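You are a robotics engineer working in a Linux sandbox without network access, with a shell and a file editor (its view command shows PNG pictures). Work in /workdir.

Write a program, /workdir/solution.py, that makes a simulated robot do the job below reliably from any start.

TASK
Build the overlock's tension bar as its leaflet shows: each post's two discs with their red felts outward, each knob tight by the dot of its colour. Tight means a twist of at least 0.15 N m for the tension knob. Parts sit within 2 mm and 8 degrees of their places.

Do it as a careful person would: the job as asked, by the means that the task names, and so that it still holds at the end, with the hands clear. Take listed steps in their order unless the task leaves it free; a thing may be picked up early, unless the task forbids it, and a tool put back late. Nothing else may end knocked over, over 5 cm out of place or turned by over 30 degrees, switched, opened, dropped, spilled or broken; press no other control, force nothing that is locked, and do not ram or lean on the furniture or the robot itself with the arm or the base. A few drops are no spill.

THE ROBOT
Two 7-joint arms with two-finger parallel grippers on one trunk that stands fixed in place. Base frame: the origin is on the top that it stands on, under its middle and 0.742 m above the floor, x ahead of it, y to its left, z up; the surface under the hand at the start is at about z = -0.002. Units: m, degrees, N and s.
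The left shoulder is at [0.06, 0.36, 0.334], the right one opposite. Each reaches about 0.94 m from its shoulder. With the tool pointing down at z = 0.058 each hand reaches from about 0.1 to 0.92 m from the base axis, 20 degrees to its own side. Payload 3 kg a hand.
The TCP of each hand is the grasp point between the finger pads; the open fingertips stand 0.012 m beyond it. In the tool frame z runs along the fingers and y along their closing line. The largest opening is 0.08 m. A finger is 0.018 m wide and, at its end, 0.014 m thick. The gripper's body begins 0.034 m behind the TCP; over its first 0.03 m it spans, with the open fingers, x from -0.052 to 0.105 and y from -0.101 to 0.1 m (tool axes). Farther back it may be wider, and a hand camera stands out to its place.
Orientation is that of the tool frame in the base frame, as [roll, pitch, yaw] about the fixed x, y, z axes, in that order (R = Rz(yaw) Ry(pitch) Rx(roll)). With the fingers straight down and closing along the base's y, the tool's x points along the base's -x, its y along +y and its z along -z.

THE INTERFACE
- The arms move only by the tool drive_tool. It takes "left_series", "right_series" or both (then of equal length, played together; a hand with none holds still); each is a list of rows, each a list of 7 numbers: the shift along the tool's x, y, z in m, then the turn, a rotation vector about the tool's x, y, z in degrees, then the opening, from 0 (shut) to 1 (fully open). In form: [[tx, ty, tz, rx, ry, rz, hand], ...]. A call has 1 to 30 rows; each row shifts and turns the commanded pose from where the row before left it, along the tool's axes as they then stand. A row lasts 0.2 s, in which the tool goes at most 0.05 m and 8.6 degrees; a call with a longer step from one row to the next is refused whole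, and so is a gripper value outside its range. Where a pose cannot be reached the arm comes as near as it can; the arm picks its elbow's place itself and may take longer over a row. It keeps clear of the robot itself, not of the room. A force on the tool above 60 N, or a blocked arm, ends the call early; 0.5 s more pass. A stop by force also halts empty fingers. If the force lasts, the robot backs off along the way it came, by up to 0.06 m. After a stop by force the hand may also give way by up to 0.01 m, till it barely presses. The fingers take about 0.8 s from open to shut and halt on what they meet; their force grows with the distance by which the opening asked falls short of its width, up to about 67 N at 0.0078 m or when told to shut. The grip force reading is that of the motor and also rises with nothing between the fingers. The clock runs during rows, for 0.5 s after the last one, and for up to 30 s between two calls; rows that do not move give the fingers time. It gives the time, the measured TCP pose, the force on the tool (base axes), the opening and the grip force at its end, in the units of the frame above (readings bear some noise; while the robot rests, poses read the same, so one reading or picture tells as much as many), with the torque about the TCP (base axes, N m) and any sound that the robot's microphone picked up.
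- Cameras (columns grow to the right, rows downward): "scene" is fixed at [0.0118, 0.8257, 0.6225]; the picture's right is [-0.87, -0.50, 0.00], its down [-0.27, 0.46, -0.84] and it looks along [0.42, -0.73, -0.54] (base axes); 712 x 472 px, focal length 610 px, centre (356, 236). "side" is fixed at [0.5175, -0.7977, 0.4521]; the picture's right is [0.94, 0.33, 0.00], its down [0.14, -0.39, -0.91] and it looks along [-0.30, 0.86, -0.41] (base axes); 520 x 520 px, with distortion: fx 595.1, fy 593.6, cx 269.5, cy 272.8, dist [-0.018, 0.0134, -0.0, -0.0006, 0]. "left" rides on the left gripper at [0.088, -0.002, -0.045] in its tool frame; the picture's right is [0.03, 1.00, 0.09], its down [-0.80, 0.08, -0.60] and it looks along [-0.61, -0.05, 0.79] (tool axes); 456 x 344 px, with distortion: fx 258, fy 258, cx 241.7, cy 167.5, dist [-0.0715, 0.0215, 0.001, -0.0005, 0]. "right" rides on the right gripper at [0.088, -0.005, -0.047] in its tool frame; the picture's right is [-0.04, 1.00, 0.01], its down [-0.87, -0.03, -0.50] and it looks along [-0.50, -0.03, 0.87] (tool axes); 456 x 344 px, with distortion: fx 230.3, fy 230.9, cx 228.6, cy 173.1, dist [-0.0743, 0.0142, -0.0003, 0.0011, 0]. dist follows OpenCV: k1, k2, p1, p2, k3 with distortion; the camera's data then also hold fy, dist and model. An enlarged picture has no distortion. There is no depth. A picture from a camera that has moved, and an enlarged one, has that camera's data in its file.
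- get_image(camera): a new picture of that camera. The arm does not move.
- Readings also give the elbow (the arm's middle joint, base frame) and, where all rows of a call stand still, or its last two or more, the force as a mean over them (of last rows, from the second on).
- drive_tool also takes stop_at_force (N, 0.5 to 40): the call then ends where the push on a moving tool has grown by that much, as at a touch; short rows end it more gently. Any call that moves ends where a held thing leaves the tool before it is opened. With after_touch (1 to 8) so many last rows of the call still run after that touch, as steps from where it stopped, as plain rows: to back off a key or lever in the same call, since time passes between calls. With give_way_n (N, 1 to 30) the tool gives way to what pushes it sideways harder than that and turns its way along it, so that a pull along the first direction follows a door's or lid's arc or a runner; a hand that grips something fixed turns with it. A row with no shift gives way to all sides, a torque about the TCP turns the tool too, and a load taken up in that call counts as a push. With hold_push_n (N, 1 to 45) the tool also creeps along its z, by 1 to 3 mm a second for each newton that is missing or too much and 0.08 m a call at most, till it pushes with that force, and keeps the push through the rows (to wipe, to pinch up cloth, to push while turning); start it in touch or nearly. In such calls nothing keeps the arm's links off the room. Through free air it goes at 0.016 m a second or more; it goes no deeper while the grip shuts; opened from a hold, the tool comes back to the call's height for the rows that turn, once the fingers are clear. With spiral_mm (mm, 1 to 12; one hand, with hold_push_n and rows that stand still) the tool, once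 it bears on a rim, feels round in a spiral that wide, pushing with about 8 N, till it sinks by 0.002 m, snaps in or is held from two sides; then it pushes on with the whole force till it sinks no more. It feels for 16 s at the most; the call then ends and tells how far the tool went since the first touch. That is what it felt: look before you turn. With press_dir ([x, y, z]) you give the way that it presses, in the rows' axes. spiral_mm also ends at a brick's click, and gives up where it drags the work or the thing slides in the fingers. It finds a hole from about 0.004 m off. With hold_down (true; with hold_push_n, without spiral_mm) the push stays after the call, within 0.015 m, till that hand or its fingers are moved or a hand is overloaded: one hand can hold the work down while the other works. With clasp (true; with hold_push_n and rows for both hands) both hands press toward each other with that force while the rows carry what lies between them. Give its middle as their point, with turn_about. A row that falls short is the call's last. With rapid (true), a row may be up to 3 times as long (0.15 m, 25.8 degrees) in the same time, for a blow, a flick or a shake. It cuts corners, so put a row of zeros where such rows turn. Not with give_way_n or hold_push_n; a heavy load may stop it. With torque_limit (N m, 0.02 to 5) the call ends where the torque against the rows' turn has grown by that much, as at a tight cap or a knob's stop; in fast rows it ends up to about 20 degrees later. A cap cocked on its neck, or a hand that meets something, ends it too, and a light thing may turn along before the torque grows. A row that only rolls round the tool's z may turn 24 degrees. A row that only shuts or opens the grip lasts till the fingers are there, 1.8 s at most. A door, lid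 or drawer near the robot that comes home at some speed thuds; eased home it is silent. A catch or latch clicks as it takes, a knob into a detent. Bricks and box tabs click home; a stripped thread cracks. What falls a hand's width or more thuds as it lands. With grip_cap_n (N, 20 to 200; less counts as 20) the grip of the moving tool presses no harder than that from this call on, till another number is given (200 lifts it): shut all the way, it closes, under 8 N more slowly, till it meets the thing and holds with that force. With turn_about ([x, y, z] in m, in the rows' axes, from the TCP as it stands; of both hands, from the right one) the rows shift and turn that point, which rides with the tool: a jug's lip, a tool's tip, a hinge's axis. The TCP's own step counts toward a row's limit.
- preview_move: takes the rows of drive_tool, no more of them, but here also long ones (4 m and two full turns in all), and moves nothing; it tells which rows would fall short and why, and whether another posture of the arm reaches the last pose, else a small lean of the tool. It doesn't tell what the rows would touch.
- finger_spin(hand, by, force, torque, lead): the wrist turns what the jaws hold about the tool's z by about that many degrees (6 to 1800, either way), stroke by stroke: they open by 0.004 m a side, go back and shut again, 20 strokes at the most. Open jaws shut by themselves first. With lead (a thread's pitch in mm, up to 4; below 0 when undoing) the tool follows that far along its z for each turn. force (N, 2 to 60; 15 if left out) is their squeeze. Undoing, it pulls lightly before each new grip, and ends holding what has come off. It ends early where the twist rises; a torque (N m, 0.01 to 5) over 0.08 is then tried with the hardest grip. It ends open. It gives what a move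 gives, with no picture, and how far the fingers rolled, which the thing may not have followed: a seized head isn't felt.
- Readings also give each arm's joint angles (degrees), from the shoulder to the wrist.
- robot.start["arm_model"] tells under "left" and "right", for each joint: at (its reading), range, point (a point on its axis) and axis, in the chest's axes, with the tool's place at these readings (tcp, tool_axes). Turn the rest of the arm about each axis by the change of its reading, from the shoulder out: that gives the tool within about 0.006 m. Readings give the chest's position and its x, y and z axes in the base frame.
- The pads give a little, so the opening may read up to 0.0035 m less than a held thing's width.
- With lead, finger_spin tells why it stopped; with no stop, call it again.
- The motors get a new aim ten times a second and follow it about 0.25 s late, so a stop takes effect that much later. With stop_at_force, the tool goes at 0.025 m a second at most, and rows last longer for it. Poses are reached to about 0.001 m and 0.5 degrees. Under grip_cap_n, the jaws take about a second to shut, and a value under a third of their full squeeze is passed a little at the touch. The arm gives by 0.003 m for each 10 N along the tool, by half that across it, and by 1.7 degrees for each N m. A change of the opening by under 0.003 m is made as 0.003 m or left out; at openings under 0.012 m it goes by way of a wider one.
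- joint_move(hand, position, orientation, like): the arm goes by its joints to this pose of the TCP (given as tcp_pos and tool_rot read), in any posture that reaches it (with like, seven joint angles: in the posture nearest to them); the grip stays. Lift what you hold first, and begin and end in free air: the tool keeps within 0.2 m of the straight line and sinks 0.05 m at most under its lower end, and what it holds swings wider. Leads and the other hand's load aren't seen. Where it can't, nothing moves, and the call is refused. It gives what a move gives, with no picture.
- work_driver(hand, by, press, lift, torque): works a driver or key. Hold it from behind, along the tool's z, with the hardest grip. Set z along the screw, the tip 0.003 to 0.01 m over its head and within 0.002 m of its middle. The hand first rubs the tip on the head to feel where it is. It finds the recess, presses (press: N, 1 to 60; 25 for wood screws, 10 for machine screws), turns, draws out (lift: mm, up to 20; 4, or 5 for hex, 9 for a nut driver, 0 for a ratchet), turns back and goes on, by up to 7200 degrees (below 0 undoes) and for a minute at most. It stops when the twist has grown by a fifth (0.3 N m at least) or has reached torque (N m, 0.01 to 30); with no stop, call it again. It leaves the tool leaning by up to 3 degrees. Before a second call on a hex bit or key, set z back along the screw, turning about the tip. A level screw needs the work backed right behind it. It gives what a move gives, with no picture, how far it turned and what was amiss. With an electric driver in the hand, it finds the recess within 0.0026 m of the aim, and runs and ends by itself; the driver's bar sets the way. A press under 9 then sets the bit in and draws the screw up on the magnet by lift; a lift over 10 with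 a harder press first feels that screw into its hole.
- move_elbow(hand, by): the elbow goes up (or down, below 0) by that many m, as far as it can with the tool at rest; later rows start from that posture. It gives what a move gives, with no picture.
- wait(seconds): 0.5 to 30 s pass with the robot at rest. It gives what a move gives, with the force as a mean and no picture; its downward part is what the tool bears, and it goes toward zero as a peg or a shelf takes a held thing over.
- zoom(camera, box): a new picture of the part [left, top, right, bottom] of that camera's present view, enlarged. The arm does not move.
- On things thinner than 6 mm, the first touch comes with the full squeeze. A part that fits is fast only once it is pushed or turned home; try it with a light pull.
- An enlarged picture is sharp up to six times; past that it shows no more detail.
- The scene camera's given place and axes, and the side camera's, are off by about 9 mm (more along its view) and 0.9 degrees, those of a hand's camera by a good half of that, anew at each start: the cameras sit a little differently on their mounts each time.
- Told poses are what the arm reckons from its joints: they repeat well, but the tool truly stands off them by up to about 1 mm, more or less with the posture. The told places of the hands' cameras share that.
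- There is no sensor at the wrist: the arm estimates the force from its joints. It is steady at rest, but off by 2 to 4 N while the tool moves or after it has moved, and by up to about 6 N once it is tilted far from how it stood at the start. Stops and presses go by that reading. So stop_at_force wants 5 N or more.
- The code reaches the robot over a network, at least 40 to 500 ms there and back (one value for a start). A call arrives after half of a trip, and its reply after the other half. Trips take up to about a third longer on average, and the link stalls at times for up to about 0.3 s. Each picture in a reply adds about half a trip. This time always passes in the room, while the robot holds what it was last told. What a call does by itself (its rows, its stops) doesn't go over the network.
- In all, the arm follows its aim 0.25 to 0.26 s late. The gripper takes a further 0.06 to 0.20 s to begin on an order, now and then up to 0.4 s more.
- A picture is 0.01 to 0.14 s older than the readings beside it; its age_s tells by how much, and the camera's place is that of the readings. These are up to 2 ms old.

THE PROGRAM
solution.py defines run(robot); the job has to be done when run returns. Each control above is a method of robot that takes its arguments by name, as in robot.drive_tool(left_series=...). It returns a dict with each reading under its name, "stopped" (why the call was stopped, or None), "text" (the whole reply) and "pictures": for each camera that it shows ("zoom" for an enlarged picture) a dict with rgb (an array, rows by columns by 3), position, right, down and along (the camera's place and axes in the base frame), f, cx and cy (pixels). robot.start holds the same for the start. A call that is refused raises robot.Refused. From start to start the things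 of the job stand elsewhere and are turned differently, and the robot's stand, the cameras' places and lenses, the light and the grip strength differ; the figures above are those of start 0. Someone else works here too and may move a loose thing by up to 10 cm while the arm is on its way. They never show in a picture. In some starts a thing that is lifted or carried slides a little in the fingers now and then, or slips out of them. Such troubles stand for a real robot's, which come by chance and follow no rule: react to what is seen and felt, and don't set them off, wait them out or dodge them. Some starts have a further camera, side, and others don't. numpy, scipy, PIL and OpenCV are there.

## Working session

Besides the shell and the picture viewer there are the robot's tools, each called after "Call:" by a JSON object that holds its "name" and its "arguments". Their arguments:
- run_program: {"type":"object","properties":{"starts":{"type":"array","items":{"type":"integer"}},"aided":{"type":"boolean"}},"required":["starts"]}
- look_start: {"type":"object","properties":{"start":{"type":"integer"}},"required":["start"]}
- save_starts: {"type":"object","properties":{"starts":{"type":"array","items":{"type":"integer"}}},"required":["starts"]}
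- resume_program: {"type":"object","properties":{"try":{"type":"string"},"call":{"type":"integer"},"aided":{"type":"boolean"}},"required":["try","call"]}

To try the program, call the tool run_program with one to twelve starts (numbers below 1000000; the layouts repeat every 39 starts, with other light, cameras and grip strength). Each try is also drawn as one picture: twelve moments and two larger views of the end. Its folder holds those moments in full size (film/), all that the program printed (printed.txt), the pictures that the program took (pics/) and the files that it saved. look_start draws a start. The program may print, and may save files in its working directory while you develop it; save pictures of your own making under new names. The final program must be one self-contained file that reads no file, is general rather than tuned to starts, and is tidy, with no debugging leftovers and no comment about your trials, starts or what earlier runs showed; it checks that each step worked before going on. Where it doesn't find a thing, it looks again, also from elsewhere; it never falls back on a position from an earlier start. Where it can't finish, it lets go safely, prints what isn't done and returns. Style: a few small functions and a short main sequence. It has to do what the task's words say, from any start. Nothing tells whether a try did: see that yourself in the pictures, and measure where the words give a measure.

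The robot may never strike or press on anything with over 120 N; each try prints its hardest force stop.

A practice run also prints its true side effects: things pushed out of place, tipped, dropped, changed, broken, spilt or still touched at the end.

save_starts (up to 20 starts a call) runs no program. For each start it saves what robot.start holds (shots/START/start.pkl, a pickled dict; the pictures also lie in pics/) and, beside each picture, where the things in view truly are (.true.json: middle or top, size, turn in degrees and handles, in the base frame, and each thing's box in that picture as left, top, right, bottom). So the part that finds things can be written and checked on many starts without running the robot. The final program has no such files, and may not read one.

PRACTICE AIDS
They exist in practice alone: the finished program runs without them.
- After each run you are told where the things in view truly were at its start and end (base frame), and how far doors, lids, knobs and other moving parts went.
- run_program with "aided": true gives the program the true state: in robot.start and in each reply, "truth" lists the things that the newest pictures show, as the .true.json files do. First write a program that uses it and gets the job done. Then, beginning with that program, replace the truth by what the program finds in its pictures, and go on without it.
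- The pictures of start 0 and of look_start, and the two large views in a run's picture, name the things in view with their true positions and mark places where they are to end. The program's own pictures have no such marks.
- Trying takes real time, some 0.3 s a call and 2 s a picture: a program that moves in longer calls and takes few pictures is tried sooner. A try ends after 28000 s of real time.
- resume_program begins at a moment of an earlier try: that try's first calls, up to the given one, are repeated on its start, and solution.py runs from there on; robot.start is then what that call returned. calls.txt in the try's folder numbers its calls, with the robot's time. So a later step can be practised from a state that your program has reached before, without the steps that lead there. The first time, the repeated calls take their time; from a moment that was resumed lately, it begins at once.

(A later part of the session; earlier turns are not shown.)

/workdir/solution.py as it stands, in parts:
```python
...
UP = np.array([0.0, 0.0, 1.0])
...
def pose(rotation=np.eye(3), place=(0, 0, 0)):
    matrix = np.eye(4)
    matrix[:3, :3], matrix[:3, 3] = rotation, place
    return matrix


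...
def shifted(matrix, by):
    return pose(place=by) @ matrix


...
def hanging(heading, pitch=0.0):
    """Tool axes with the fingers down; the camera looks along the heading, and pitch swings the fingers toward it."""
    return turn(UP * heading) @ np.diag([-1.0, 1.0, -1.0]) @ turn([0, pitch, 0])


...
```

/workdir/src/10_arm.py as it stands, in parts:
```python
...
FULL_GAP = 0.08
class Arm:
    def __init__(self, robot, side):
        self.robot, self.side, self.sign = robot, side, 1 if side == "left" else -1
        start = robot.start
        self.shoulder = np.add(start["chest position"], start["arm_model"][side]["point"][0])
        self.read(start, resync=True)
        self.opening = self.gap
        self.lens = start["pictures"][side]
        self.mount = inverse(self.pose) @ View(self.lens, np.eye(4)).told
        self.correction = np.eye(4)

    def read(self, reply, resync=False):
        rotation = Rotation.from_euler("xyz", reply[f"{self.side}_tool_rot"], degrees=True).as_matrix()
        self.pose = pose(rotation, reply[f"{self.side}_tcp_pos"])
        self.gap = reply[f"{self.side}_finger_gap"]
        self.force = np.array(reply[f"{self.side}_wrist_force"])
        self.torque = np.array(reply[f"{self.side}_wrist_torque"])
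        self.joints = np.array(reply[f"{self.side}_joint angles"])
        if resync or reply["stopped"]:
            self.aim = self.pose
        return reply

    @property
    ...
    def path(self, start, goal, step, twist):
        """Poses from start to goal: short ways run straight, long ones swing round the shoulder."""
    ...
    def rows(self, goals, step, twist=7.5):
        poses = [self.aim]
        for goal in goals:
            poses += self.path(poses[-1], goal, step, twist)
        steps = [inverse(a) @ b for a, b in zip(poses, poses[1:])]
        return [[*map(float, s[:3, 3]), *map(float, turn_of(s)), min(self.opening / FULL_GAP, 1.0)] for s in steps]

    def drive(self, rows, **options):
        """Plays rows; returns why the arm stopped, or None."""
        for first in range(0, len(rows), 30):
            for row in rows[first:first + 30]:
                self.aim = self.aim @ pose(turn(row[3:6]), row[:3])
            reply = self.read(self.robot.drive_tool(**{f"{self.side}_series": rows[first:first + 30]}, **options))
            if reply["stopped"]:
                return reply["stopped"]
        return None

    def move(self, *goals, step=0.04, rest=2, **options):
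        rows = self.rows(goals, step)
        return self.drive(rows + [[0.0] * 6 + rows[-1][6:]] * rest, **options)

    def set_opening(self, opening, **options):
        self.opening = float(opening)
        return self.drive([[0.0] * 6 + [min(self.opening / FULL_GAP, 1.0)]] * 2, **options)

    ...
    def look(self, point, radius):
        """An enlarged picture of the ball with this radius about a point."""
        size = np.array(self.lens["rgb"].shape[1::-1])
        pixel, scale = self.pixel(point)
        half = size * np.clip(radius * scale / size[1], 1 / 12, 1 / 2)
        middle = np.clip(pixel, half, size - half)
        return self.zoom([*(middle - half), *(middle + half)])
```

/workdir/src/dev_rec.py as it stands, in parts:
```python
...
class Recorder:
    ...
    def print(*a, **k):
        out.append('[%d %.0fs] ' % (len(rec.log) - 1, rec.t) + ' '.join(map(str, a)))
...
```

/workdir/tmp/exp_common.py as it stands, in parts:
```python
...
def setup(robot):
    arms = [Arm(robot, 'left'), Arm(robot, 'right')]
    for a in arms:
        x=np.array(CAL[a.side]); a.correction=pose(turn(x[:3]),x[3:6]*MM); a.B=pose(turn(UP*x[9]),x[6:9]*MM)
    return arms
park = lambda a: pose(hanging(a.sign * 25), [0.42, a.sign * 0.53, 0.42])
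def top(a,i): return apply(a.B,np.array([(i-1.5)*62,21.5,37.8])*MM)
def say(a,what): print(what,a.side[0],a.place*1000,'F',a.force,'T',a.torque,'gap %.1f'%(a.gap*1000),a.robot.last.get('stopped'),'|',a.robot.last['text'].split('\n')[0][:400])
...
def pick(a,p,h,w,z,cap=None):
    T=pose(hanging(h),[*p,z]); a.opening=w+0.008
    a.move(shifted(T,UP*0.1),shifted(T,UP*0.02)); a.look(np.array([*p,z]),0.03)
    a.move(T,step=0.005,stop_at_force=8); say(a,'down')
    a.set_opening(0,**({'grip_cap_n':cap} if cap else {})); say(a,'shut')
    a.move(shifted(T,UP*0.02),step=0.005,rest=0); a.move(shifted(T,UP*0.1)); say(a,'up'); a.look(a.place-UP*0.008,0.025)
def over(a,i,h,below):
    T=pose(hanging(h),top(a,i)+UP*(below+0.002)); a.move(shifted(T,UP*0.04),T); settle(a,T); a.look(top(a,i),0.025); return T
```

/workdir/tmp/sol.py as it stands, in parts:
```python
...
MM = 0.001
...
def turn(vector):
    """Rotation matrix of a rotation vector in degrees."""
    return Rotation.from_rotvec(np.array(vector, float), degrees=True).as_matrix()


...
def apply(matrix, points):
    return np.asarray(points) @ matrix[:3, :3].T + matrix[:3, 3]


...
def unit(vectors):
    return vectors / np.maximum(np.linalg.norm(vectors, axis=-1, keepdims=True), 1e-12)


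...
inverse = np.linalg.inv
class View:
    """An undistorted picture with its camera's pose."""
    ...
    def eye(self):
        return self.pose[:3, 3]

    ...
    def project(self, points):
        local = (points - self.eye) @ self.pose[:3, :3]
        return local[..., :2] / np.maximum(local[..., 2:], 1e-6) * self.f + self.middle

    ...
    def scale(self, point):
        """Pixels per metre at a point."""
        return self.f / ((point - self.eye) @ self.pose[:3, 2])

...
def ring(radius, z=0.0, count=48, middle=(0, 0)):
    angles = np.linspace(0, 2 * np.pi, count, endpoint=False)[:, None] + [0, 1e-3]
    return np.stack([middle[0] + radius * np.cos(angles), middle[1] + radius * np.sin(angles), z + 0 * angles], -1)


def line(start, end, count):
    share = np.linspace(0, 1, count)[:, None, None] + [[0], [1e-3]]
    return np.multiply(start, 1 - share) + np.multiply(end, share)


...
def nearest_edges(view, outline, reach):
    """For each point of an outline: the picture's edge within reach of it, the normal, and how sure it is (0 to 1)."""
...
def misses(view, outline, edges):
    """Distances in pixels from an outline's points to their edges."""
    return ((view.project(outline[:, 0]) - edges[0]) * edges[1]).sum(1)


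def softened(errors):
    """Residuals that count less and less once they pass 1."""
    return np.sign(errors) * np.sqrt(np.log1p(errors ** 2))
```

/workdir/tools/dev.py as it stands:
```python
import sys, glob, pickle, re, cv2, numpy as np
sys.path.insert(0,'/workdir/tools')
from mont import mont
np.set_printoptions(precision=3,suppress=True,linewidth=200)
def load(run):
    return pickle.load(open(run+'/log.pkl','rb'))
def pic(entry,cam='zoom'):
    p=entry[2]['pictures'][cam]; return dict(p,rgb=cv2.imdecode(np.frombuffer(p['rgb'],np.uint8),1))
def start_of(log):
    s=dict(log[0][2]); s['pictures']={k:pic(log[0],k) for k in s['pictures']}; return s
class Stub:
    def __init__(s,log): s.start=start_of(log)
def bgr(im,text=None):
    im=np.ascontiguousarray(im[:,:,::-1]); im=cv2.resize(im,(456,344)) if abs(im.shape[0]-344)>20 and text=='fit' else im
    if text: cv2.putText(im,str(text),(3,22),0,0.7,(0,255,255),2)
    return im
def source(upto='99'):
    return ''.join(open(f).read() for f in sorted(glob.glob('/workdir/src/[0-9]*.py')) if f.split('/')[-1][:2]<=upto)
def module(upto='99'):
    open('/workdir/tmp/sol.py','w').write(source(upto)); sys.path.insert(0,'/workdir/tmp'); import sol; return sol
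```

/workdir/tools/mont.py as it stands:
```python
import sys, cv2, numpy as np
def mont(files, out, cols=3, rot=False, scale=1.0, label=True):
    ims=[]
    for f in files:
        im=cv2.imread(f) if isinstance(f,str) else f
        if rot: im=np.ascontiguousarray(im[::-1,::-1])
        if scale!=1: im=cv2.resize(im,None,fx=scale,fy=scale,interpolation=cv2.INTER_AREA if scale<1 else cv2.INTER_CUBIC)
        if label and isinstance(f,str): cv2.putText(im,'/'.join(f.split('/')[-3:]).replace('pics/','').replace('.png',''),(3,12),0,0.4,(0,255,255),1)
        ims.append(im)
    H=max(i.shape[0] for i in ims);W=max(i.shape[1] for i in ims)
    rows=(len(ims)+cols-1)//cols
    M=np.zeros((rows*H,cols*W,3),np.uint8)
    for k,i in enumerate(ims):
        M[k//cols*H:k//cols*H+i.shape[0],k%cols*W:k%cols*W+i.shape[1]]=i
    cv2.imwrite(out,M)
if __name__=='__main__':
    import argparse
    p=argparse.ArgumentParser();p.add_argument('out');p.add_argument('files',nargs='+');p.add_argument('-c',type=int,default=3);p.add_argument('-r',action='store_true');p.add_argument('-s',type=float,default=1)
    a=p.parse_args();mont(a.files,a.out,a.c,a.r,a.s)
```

View /workdir/runs/009_start0/film.png

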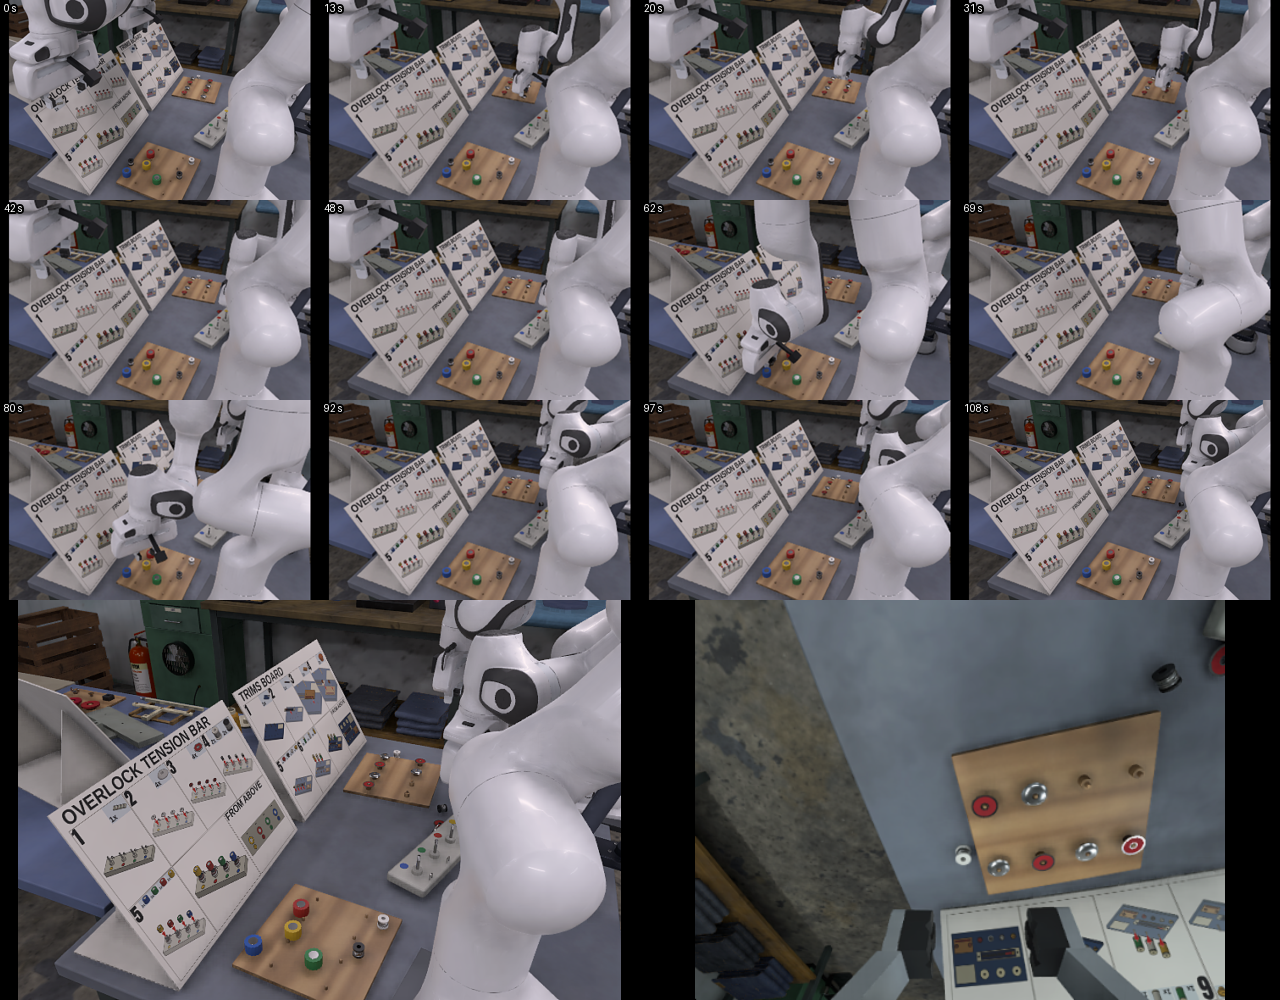

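```bash
cd /workdir && python - <<'E'
s=open('src/10_arm.py').read()
s=s.replace("""        if resync or reply["stopped"]:
            self.aim = self.pose
        return reply
""","""        stopped = reply["stopped"] or ("out of reach" if "out of reach" in reply["text"] else None)
        if resync or stopped:
            self.aim = self.pose
        return stopped
""")
s=s.replace("""            reply = self.read(self.robot.drive_tool(**{f"{self.side}_series": rows[first:first + 30]}, **options))
            if reply["stopped"]:
                return reply["stopped"]
""","""            stopped = self.read(self.robot.drive_tool(**{f"{self.side}_series": rows[first:first + 30]}, **options))
            if stopped:
                return stopped
""")
s=s.replace("""self.lens = start["pictures"][side]""","""self.lens = robot.get_image(camera=side)["pictures"][side]""")
s=s.replace("""        self.shoulder = np.add(start["chest position"], start["arm_model"][side]["point"][0])
""","""        self.shoulder = np.array([0.06, 0.36 * self.sign, 0.334])
""")
open('src/10_arm.py','w').write(s)
E
cat > tmp/exp.py <<'E'


def extra(robot): return ' '.join(l for l in robot.last['text'].split('\n') if not l.startswith(('left','right','chest','truth')))
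def still(a,n,**kw):
    a.drive([[0.0]*6+[a.opening/FULL_GAP]]*n,**kw); a.aim=a.pose
def spiral(a,push=8,mm=4):
    still(a,5,hold_push_n=push,spiral_mm=mm); say(a,'spiral'); print(extra(a.robot)); a.look(a.place-UP*0.007,0.018)
def run(robot):
    L,R=arms=setup(robot); R.opening=0
    R.look(R.place-UP*0.007,0.014)
    spiral(R)
    R.set_opening(0.035); say(R,'open'); R.move(shifted(R.aim,UP*0.07)); R.look(top(R,0)-UP*0.02,0.03)
    pick(R,(0.361,-0.185),0,0.027,0.0165+0.0075)
    T=over(R,0,-9,0.0115); R.look(R.place-UP*0.007,0.014)
    spiral(R)
    R.set_opening(0.035); say(R,'open'); R.move(shifted(R.aim,UP*0.07)); R.look(top(R,0)-UP*0.02,0.03)
    R.move(pose(hanging(0),[0.40,-0.3,0.3]))
    L.move(pose(hanging(0),[0.36,0.3,0.3]))
    pick(L,(0.391,0.36),0,0.018,0.0055+0.014)
    T=over(L,0,-9,0.015); L.look(L.place-UP*0.007,0.014)
    spiral(L)
    L.set_opening(0.03); say(L,'open'); L.move(shifted(L.aim,UP*0.07)); L.look(top(L,0)-UP*0.02,0.03)
    L.move(pose(hanging(0),[0.36,0.3,0.3]),park(L))
    pick(R,(0.34,0.347),30,0.027,0.0055+0.016)
    T=over(R,0,-9,0.017); R.look(R.place-UP*0.007,0.018)
    R.move(shifted(R.aim,-UP*0.02),step=0.002,stop_at_force=6,rest=0); say(R,'insert'); R.look(top(R,0),0.03)
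E
cat src/[0-9]*.py tmp/exp_common.py tmp/exp.py src/dev_rec.py > solution.py
python - <<'E'
import pickle
s=pickle.load(open('/workdir/shots/0/start.pkl','rb'))
print(s['arm_model']['left'])
for k in (1,2,3,41): 
    s=pickle.load(open(f'/workdir/shots/{k}/start.pkl','rb')); print(s['chest position'],s['arm_model']['left']['point'][0],s['arm_model']['right']['point'][0])
E
```

```text
{'at': [-18.4, -20.49, 0.67, 143.6, 0.33, 56.94, -17.94], 'range': [[-164.0, 164.0], [-99.0, 99.0], [-164.0, 164.0], [6.0, 174.0], [-164.0, 164.0], [-33.0, 179.0], [-209.0, 119.0]], 'point': [[0.06, 0.36, 0.0], [0.06, 0.36, 0.0], [-0.045, 0.3251, 0.296], [0.0287, 0.3486, 0.3249], [0.3777, 0.4611, 0.1843], [0.3777, 0.4611, 0.1843], [0.4614, 0.4881, 0.0772]], 'axis': [[0.0, 0.0, -1.0], [-0.3157, 0.9489, 0.0], [0.3322, 0.1105, -0.9367], [-0.3053, 0.9522, 0.0041], [-0.797, -0.2579, 0.5462], [-0.3083, 0.9513, -0.0008], [0.0005, 0.001, 1.0]], 'slides': [False, False, False, False, False, False, False], 'tcp': [0.4613, 0.488, -0.0228], 'tool_axes': [[-1.0, -0.0004, 0.0005], [-0.0004, 1.0, -0.001], [-0.0005, -0.001, -1.0]]}
[-0.0001, -0.0, 0.334] [0.06, 0.36, 0.0] [0.06, -0.36, 0.0]
[0.0001, -0.0001, 0.3339] [0.06, 0.36, 0.0] [0.06, -0.36, 0.0]
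[0.0, -0.0, 0.3341] [0.06, 0.36, 0.0] [0.06, -0.36, 0.0]
[0.0001, -0.0002, 0.3341] [0.06, 0.36, 0.0] [0.06, -0.36, 0.0]
```

Call:
{"name": "resume_program", "arguments": {"try": "009_start0", "call": 14, "aided": true}}

```text
start 0: the program ran to its end; ended at 129 s after 65 calls; force stops 0; side effects: tb knob0 is still touched; picture: runs/010_start0/film.png
truly, at the start (base frame, m): tension bar middle [0.214, 0.026, 0.028], turned 81.0 degrees; tension disc middle [0.351, -0.134, 0.017], turned -83.0 degrees; tension disc middle [0.439, -0.117, 0.017], turned 107.0 degrees; needle spring middle [0.391, 0.36, 0.014], turned -153.0 degrees; tension disc middle [0.449, -0.168, 0.017], turned -70.0 degrees; tension disc middle [0.361, -0.185, 0.017], turned 99.0 degrees; needle spring middle [0.234, 0.327, 0.014], turned 43.0 degrees; tension disc middle [0.371, -0.237, 0.017], turned -80.0 degrees; tension disc middle [0.46, -0.219, 0.017], turned -91.0 degrees; looper spring middle [0.227, 0.255, 0.014], turned -56.0 degrees; tension disc middle [0.469, -0.27, 0.017], turned 97.0 degrees; tension disc middle [0.381, -0.287, 0.017], turned -86.0 degrees; looper spring middle [0.455, -0.312, 0.006], turned 19.0 degrees; tension knob middle [0.34, 0.347, 0.015], turned -105.0 degrees; tension knob middle [0.356, 0.299, 0.015], turned 167.0 degrees; tension knob middle [0.282, 0.378, 0.015], turned 3.0 degrees
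truly, at the end (base frame, m): tension bar middle [0.213, 0.026, 0.028], turned 80.0 degrees; tension disc middle [0.214, -0.069, 0.026], turned -85.0 degrees; tension disc middle [0.439, -0.117, 0.017], turned 107.0 degrees; needle spring middle [0.251, -0.083, 0.006], turned -42.0 degrees; tension disc middle [0.449, -0.168, 0.017], turned -70.0 degrees; tension disc middle [0.279, -0.062, 0.0], turned 67.0 degrees; needle spring middle [0.234, 0.327, 0.014], turned 43.0 degrees; tension disc middle [0.371, -0.237, 0.017], turned -80.0 degrees; tension disc middle [0.46, -0.219, 0.017], turned -91.0 degrees; looper spring middle [0.227, 0.255, 0.014], turned -56.0 degrees; tension disc middle [0.469, -0.27, 0.017], turned 97.0 degrees; tension disc middle [0.381, -0.287, 0.017], turned -86.0 degrees; looper spring middle [0.455, -0.312, 0.006], turned 19.0 degrees; tension knob middle [0.198, -0.065, 0.067], turned -148.0 degrees; tension knob middle [0.356, 0.299, 0.015], turned 167.0 degrees; tension knob middle [0.282, 0.378, 0.015], turned 3.0 degrees
real 101 s [64 129s] insert r [200.7 -65.9  76.3] F [0.2 1.8 1.6] T [-0.16 -0.05  0.09] gap 25.0 stopped in row 2 (right hand): the force on the tool changed by as much as was asked; the commanded pose now lies
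```

```bash
cd /workdir && cut -c1-420 runs/010_start0/out.txt; python tools/mont.py tmp/a.png runs/010_start0/pics/*zoom*.png -c 6 -s 0.55
```

```text
[4 32s] spiral r [207.1 -65.4  39.1] F [-0.3  1.8  3.7] T [-0.16 -0.14 -0.05] gap 24.6 stopped in row 5 (right hand): it sank and bears again, or is held from two sides; the commanded pose is now the measured one | t: 32.1
[4 32s] t: 32.1 the right tool went since the first touch: [0.0039, -0.0001, -0.0234] stopped in row 5 (right hand): it sank and bears again, or is held from two sides; the commanded pose is now the measured one
[6 34s] open r [207.1 -65.3  39. ] F [-1.1  2.5  3. ] T [-0.16 -0.14 -0.05] gap 35.5 None | t: 33.6
[11 40s] down r [ 360.8 -184.7   23.9] F [0.1 1.4 1.5] T [-0.09 -0.11  0.03] gap 35.5 None | t: 40.5
[12 42s] shut r [ 360.8 -184.7   23.9] F [0.2 1.3 1.5] T [-0.07 -0.12  0.04] gap 25.2 None | t: 41.9
[14 45s] up r [ 360.7 -184.2  124. ] F [-0.9  1.9  3.4] T [-0.17 -0.09 -0.01] gap 25.2 None | t: 45.0
[20 52s] settled 3 [-0.224   0.2462  0.321 ] r [201.5 -66.4  70.7] F [-1.   1.4 -1.1] T [-0.07 -0.11  0.09] gap 25.2 None | t: 52.4
[23 59s] spiral r [205.5 -67.5  53.9] F [-1.3 -0.3  1.6] T [ 0.05 -0.36  0.02] gap 0.0 stopped in row 5 (right hand): the held thing left the tool; the commanded pose is now the measured one | t: 59.1
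[23 59s] t: 59.1 the right tool went since the first touch: [0.0039, -0.0019, -0.0125] stopped in row 5 (right hand): the held thing left the tool; the commanded pose is now the measured one
[25 61s] open r [205.6 -67.6  54. ] F [-1.3 -0.3  1.7] T [ 0.05 -0.37  0.02] gap 35.1 None | t: 60.8
[32 73s] down l [391.  360.5  19.3] F [-0.6 -0.8 -0.6] T [ 0.18  0.06 -0.12] gap 26.5 None | t: 73.3
[33 75s] shut l [391.1 360.5  19.4] F [-0.6 -0.7 -0.4] T [ 0.17  0.08 -0.11] gap 16.0 None | t: 74.6
[35 78s] up l [391.1 360.  119.4] F [ 0.1 -0.3 -1.8] T [ 0.05  0.09 -0.32] gap 16.0 None | t: 77.7
[41 87s] settled 3 [ 0.0813  0.3616 -0.022 ] l [201.6 -66.3  74.3] F [-1.  -0.1  0.3] T [ 0.06 -0.27 -0.1 ] gap 16.0 None | t: 86.6
[44 97s] spiral l [208.  -67.6  45.7] F [-0.5 -1.   0. ] T [ 0.07 -0.12 -0.23] gap 16.0 stopped in row 5 (left hand): it sank and bears again, or is held from two sides; the commanded pose is now the measured one | t: 96.9
[44 97s] t: 96.9 the left tool went since the first touch: [0.0059, -0.0006, -0.0272] stopped in row 5 (left hand): it sank and bears again, or is held from two sides; the commanded pose is now the measured one
[46 98s] open l [208.  -67.5  45.6] F [-0.8 -0.8 -0.8] T [ 0.07 -0.12 -0.23] gap 29.8 None | t: 98.4
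[52 114s] down r [342.2 347.9  23.4] F [-1.4  1.6 -0.3] T [-0.08 -0.11  0.04] gap 35.1 None | t: 114.2
[53 116s] shut r [342.2 347.9  23.5] F [-1.4  1.7 -0.3] T [-0.1  -0.12  0.03] gap 25.4 None | t: 115.5
[55 119s] up r [342.5 347.4 123.3] F [-0.9  0.7  1.1] T [-0.11 -0.1   0.11] gap 25.4 None | t: 118.9
[61 127s] settled 3 [-0.024   0.3462  0.021 ] r [201.3 -66.5  76.5] F [-2.3  1.5 -0.7] T [-0.14 -0.28  0.08] gap 25.0 None | t: 127.2
[64 129s] insert r [200.7 -65.9  76.3] F [0.2 1.8 1.6] T [-0.16 -0.05  0.09] gap 25.0 stopped in row 2 (right hand): the force on the tool changed by as much as was asked; the commanded pose now lies on the row's line, as far along as the tool got | t: 128.9
```

View /workdir/tmp/a.png

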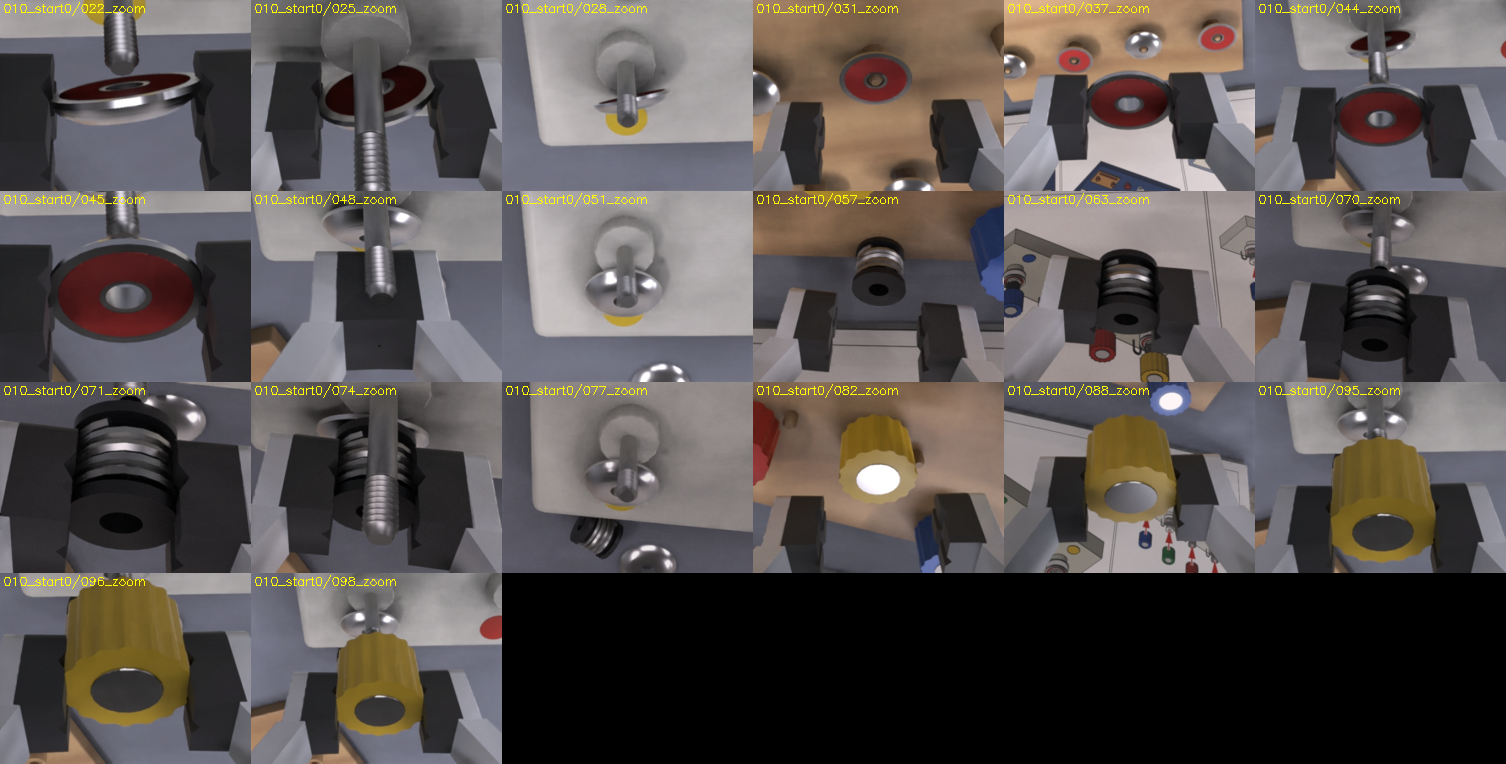

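```bash
cd /workdir && cat >> tools/dev.py <<'E'
CAL0={'left':[0.588,-0.104,-0.598,-4.065,1.018,-6.217,237.125,22.69,19.478,81.22],'right':[0.014,0.415,-0.3,1.931,3.091,-5.078,236.933,22.389,19.721,81.082]}
def draw(v,pts,im=None,col=(0,255,0),k=1):
    if im is None: im=cv2.resize(bgr(v.rgb),None,fx=k,fy=k,interpolation=cv2.INTER_CUBIC)
    for p in v.project(pts).reshape(-1,2):
        if np.abs(p).max()<5000: cv2.circle(im,tuple(np.int32(((p+0.5)*k-0.5)*16)),12,col,-1,cv2.LINE_AA,4)
    return im
E
cat > tmp/f.py <<'E'
import sys; sys.path.insert(0,'tools')
from dev import *
S=module('20'); from sol import *
log=load('runs/010_start0'); out=[]
for i in (3,21,22,42,43,63):
    e=log[i]; side=e[1]['camera']; x=np.array(CAL0[side]); v=View(pic(e),pose(turn(x[:3]),x[3:6]*MM)); B=pose(turn(UP*x[9]),x[6:9]*MM)
    r=[l[2] for l in log[:i] if 'left_tcp_pos' in l[2]][-1]; T=pose(Rotation.from_euler('xyz',r[side+'_tool_rot'],degrees=True).as_matrix(),r[side+'_tcp_pos'])
    im=draw(v,apply(B,np.concatenate([ring(8,0,40,[-93,0])]+[ring(2.63,z,16,[-93,21.5]) for z in (17,27,37.2)])[:,0]*MM))
    if i in (21,22):
        O=np.concatenate([ring(11.5,0,60),ring(4.5,0,30)])*MM; p=np.array([0,0,6.0,0,0]); M=lambda p:T@pose(turn([*p[3:],0]),p[:3]*MM)
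        for reach in (1.2,1,.5,.3,.3):
            E=nearest_edges(v,apply(M(p),O),reach*MM); p=optimize.least_squares(lambda p:softened(misses(v,apply(M(p),O),E)/1.5)*E[2],p).x
        print(p,apply(inverse(T)@B,np.array([-93,21.5,37.8])*MM)*1000); draw(v,apply(M(p),O)[:,0],im,(255,255,0))
    if i in (42,43): draw(v,apply(T,np.concatenate([ring(9,-2.3),ring(3.1,-2.3),ring(9,13.7)])[:,0]*MM),im,(255,255,0))
    if i==63: draw(v,apply(T,np.concatenate([ring(7.3,-1),ring(13.2,-1),ring(13.2,17.8)])[:,0]*MM),im,(255,255,0))
    out.append(im)
mont(out,'tmp/a.png',3)
E
python tmp/f.py
```

```text
[ 0.829  0.276  5.281  1.161 -4.061] [ 0.328  0.209 13.177]
[ 1.799  0.094  4.739  0.172 -3.605] [ 0.328  0.209 13.177]
```

View /workdir/tmp/a.png

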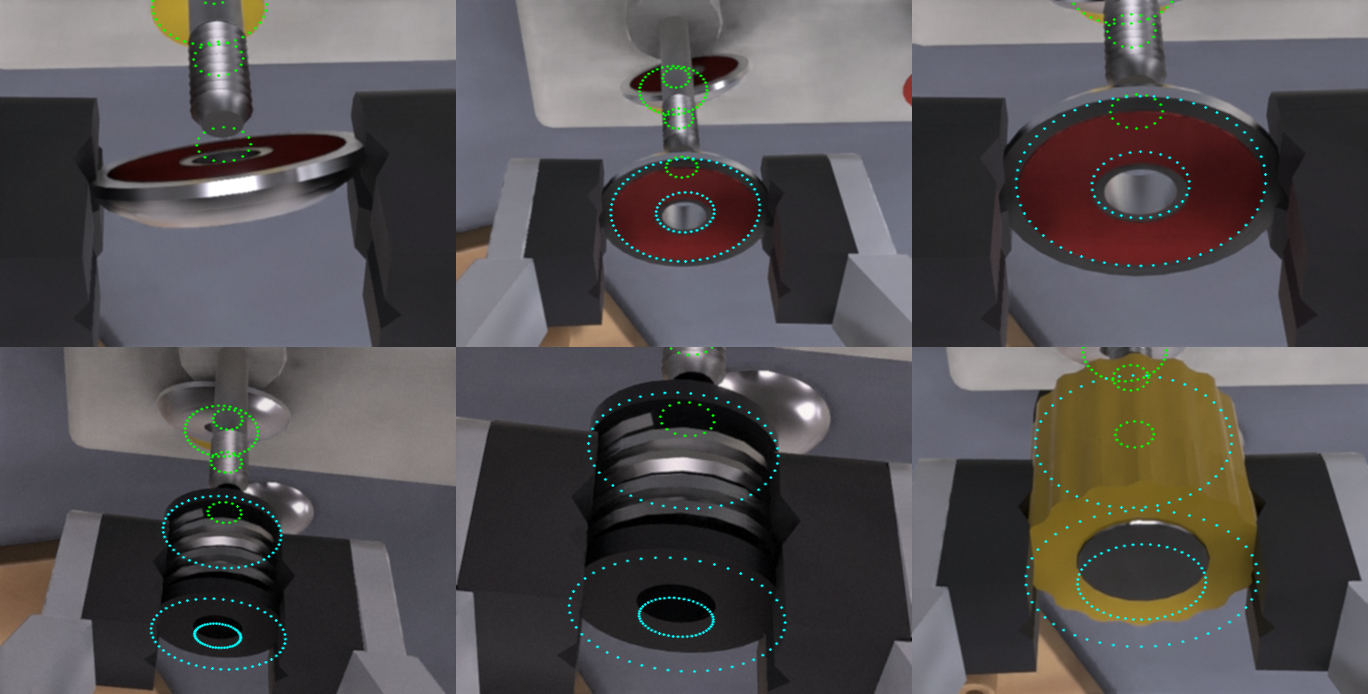

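```bash
cd /workdir && cat > tmp/f.py <<'E'
import sys; sys.path.insert(0,'tools')
from dev import *
S=module('20'); from sol import *
out=[]
def show(e,i=0):
    side=e[1]['camera']; x=np.array(CAL0[side]); v=View(pic(e),pose(turn(x[:3]),x[3:6]*MM)); B=pose(turn(UP*x[9]),x[6:9]*MM); c=(i-1.5)*62
    P=apply(B,np.array([c,21.5,30])*MM); k=14/(v.scale(P)*MM)
    im=draw(v,apply(B,np.concatenate([ring(8,0,40,[c,0]),ring(2.2,37.8,12,[c,21.5])])[:,0]*MM),k=k)
    out.append(cv2.getRectSubPix(im,(260,360),tuple(map(float,v.project(P)*k))))
log=load('runs/009_start0')
for i in (13,16,18,34,51,66): show(log[i])
log=load('runs/006_start0')
L=[e for e in log if e[0]=='zoom' and e[3][0]=='post' and e[3][1]=='right' and e[3][3]==1]
for e in L: show(e,1)
mont(out,'tmp/a.png',6)
E
python tmp/f.py
```

```text
(no output)
```

View /workdir/tmp/a.png

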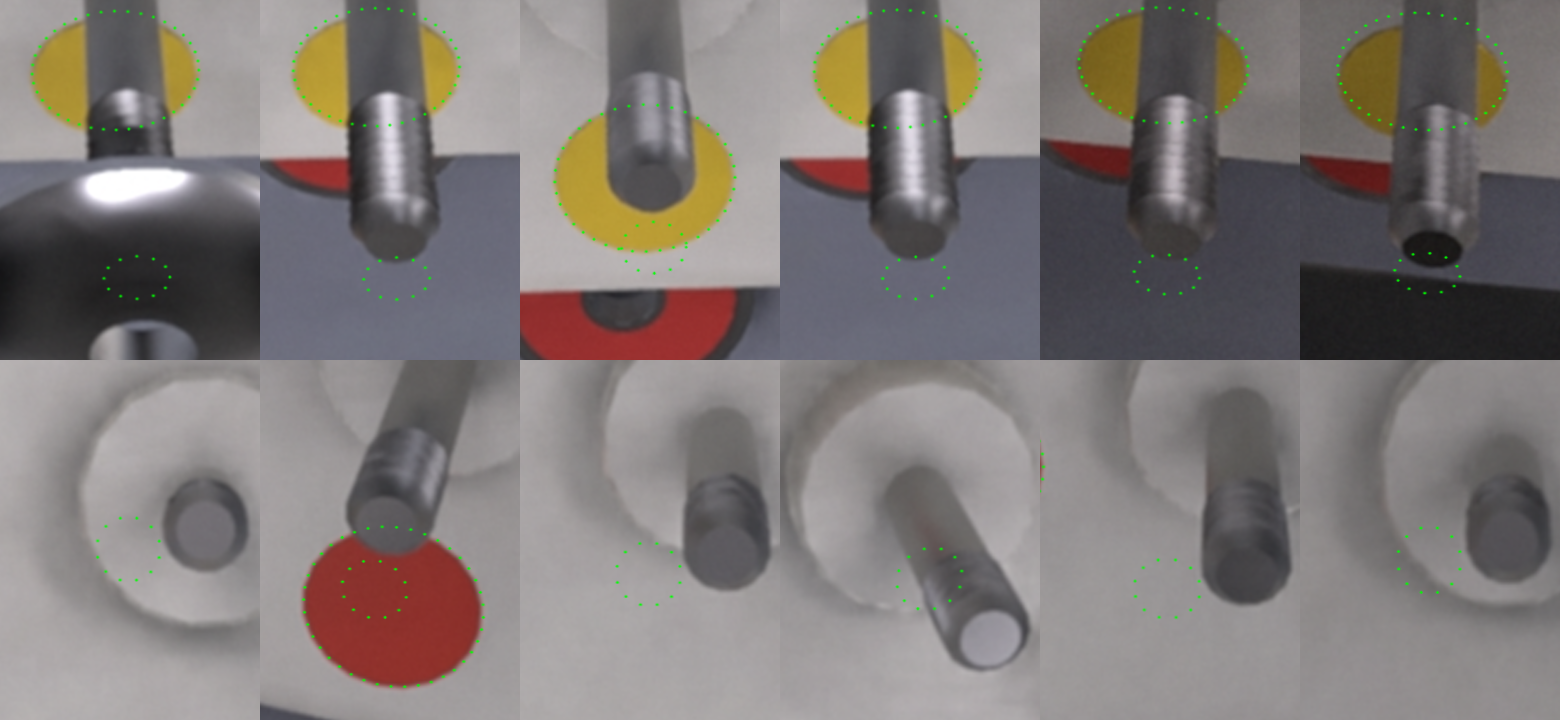

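```bash
cd /workdir && cat > tmp/f.py <<'E'
import sys; sys.path.insert(0,'tools')
from dev import *
S=module('20'); from sol import *
out=[]; data=pickle.load(open('tmp/gba.pkl','rb'))
def show(e,i,x):
    v=View(pic(e),pose(turn(x[:3]),x[3:6]*MM)); B=pose(turn(UP*x[9]),x[6:9]*MM); c=(i-1.5)*62
    P=apply(B,np.array([c,14,15])*MM); k=5/(v.scale(P)*MM)
    im=draw(v,apply(B,np.concatenate([ring(8,0,30,[c,0]),ring(2.2,37.8,8,[c,21.5])])[:,0]*MM),k=k)
    draw(v,apply(B,np.concatenate([ring(10,7,30,[c,21.5]),ring(2.6,7,8,[c,21.5])])[:,0]*MM),im,(255,0,255),k=k)
    out.append(cv2.getRectSubPix(im,(180,260),tuple(map(float,v.project(P)*k))))
for run in sorted(glob.glob('runs/006_*')):
  log=load(run)
  for kk in (0,2):
    k=-1; n=len(out)
    for e in log:
        if e[0]=='zoom' and e[3][1]=='right':
            k+=e[3][0]=='bar'
            if e[3][0]=='post' and k==kk: show(e,e[3][3],data[run,'right'])
    while len(out)<n+4: out.append(out[-1]*0)
mont(out,'tmp/a.png',8)
E
python tmp/f.py
```

```text
(no output)
```

View /workdir/tmp/a.png

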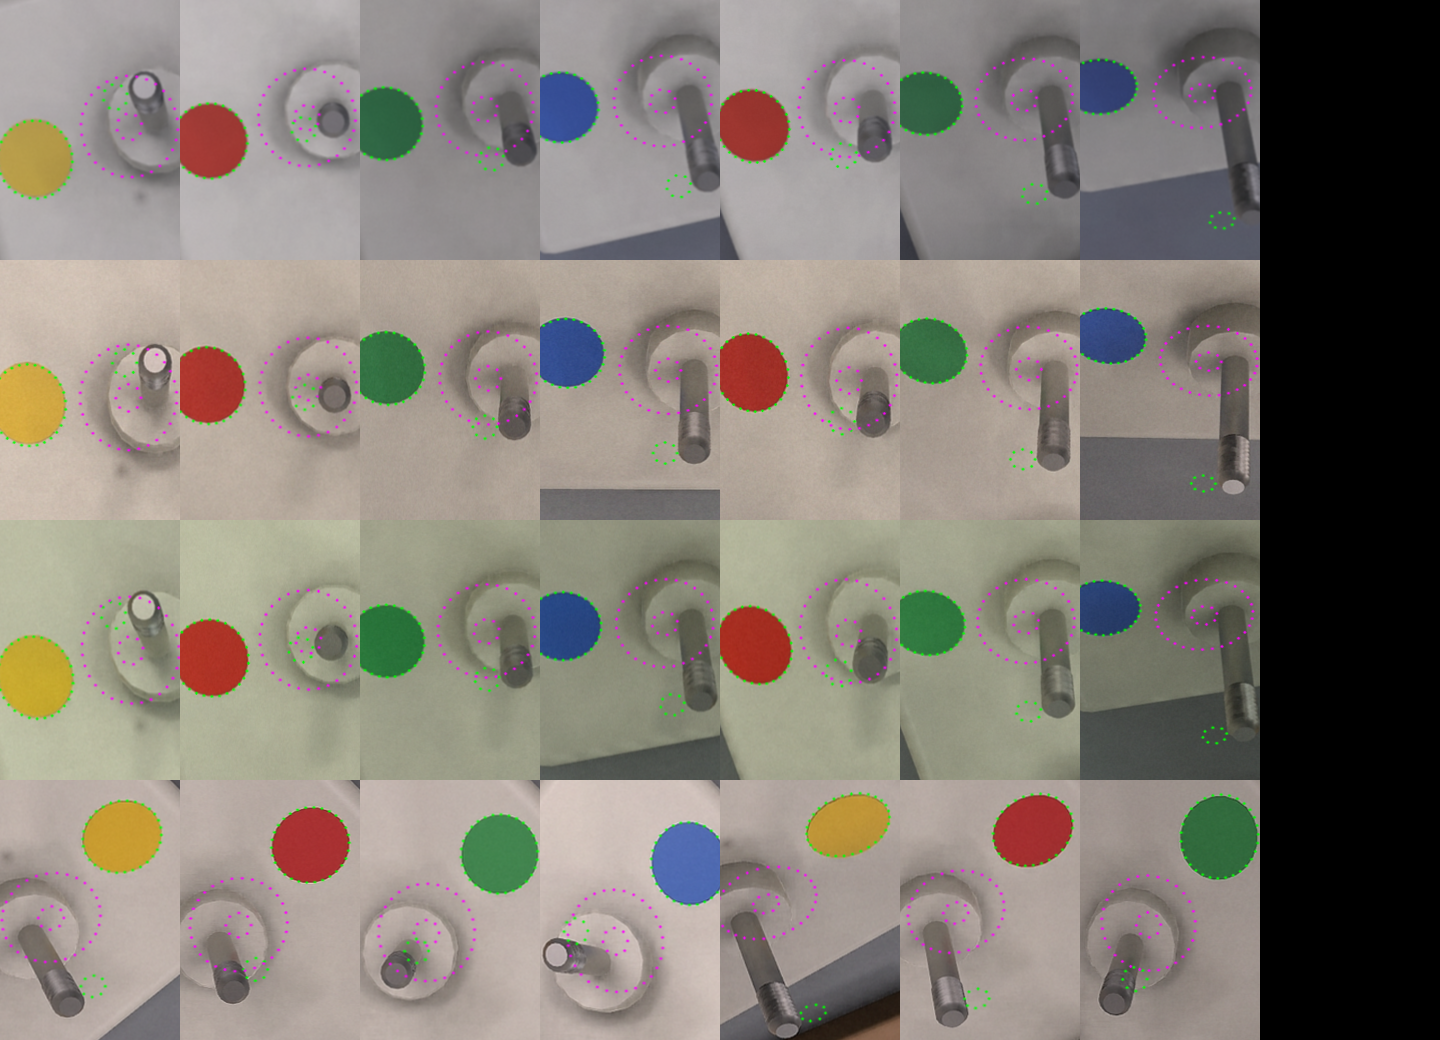

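```bash
cd /workdir && cat > tmp/gba.py <<'E'
import sys; sys.path.insert(0,'tools')
from dev import *
S=module('20'); from sol import *
data=pickle.load(open('tmp/gba.pkl','rb'))
def finger(s,g,G): 
    y=s*(g*500+G[1]); return np.concatenate([line([G[0],y,G[2]-9],[G[0],y,G[2]-2],12),line([G[0],y-s*1.5,G[2]],[G[0],y-s*8,G[2]],12)])*MM
def post(i,G,eye):
    c=np.array([(i-1.5)*G[7],G[3],0]); t=unit(np.cross(eye/MM-c,UP))
    return np.concatenate([ring(G[8],0,40,[c[0],0]),ring(G[5],G[4],24,c[:2])]+[line(c+s*t*G[6]+UP*18,c+s*t*G[6]+UP*25,6) for s in (-1,1)])*MM
G=np.array([8.42,9.475,9.06,26.6,37.8,2.1,2.7,62,8]); cams=[]; K=len(G)
for (run,side),x in data.items():
    log=load(run); arm=type('A',(),{})(); r=log[0][2]
    arm.mount=inverse(pose(Rotation.from_euler('xyz',r[side+'_tool_rot'],degrees=True).as_matrix(),r[side+'_tcp_pos']))@View(pic(log[0],side),np.eye(4)).told; k=-1; obs=[]
    for e in log:
        if e[0]=='zoom' and e[3][1]==side:
            if e[3][0]=='bar': k+=1
            if e[3][0]=='post' or (e[3][0]=='finger' and k>=0): obs.append([View(pic(e),np.eye(4)),e[3],k,None])
    cams.append([arm,obs,x,run,side])
def outl(arm,o,x,G):
    v,tag,k,_=o; C=pose(turn(x[:3]),x[3:6]*MM)
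    if tag[0]=='finger': v.pose=arm.mount@C; return finger(tag[2],tag[3],G)
    B=pose(turn(UP*x[9]),x[6:9]*MM);E=x[10+6*k:16+6*k]
    T=v.told@inverse(arm.mount); v.pose=pose(turn(E[3:]*0.1)@T[:3,:3],T[:3,3]+E[:3]*MM)@arm.mount@C
    return apply(B,post(tag[3],G,apply(inverse(B),v.eye)))
def res(arm,obs,x,G):
    return np.concatenate([softened(misses(o[0],outl(arm,o,x,G),o[3])/0.7)*o[3][2] for o in obs]+[x[10:]/0.15,x[:3]/0.4,x[3:6]/5])
for it,reach in enumerate([.7,.6,0.5,0.5,0.4,0.3,0.3,0.3,0.3,.3,.3,.3]):
    N=K+46*len(cams); H=np.zeros((N,N)); b=np.zeros(N)
    for n,(arm,obs,x,_,_) in enumerate(cams):
        for o in obs: o[3]=nearest_edges(o[0],outl(arm,o,x,G),reach*MM)
        z=np.r_[G,x]; r=res(arm,obs,x,G); J=np.array([(res(arm,obs,(z+d)[K:],(z+d)[:K])-r)/1e-4 for d in np.eye(K+46)*1e-4]).T
        ix=np.r_[0:K,K+46*n:K+46*n+46]; H[np.ix_(ix,ix)]+=J.T@J; b[ix]+=J.T@r
    d=-np.linalg.solve(H,b)*0.8; G+=d[:K]
    for n,c in enumerate(cams): c[2]=c[2]+d[K+46*n:K+46+46*n]
print(G,np.sqrt(np.diag(inverse(H)))[:K+10]); out=[]
for arm,obs,x,run,side in cams:
    fm=[np.median((misses(o[0],outl(arm,o,x,G),o[3])).reshape(2,12),1) for o in obs if o[1][0]=='finger']
    print(run[-7:],side,x[:10],x[10:].reshape(6,6).std(0),np.abs(fm).max(0)); data[run,side]=x
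    for o in obs[3::9][:4]:
        O=outl(arm,o,x,G)[:,0]; P=O.mean(0); k=6/(o[0].scale(P)*MM); out.append(cv2.getRectSubPix(draw(o[0],O[::2],k=k),(300,260),tuple(map(float,o[0].project(P)*k))))
mont(out[::2][:15],'tmp/a.png',5)
pickle.dump(data,open('tmp/gba.pkl','wb'))
E
time python tmp/gba.py; for s in 0 17 19 4; do python -c "
import json,glob
for f in glob.glob('shots/$s/pics/*.true.json'):
    for t in json.load(open(f))['things']:
        if 'bar' in t['name']: print($s,t['centre'],t['yaw'],t['foot_top_z']); exit()"; done
```

```text
[ 8.581  9.473  9.92  26.979 38.316  2.     2.755 61.971  7.863] [0.055 0.008 0.177 0.013 0.02  0.003 0.004 0.028 0.004 0.017 0.022 0.015 0.051 0.116 0.149 0.069 0.074 0.2   0.023]
_start0 left [  0.314  -0.074  -0.589  -4.036  -0.079  -5.451 237.184  22.64   19.263  81.303] [0.233 0.202 0.081 0.059 0.035 0.077] [1.246 0.61 ]
_start0 right [ -0.101   0.384  -0.291   1.997   2.343  -4.327 236.893  22.243  19.324  81.015] [0.111 0.188 0.162 0.067 0.023 0.104] [0.626 0.361]
start17 left [  0.442   0.074   0.059   0.952  -0.088   4.686 224.723  23.382  14.096  74.416] [0.119 0.08  0.056 0.071 0.043 0.11 ] [1.626 1.546]
start17 right [ -0.025  -0.375  -0.28    0.52    0.394  -0.881 225.138  23.499  14.33   74.224] [0.177 0.188 0.064 0.1   0.026 0.063] [1.188 0.415]
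start19 left [  0.237  -0.109  -0.238  -3.457   4.553   3.114 272.342  15.4    13.084  71.466] [0.065 0.064 0.166 0.069 0.053 0.082] [0.993 0.432]
start19 right [ -0.009   0.349   0.119   5.362   0.774   4.25  272.404  15.592  13.093  71.179] [0.077 0.068 0.11  0.041 0.045 0.026] [1.477 2.077]
_start4 left [  0.301  -0.376  -0.012  -0.3     0.069  11.434 250.908  25.452  16.643 -72.399] [0.141 0.191 0.124 0.089 0.059 0.069] [0.816 0.986]
_start4 right [ -0.175  -0.452   0.519   0.28   -0.201  -5.73  250.537  25.122  16.502 -72.607] [0.116 0.129 0.112 0.034 0.036 0.066] [1.28  0.459]
0 [0.214, 0.026, 0.028] 81.0 [-0.002, 0.058]
17 [0.202, 0.03, 0.022] 74.0 [-0.008, 0.052]
19 [0.25, 0.023, 0.021] 71.0 [-0.009, 0.051]
4 [0.274, 0.033, 0.025] -73.0 [-0.006, 0.055]
real	0m28.915s
user	0m26.978s
sys	0m0.747s
```

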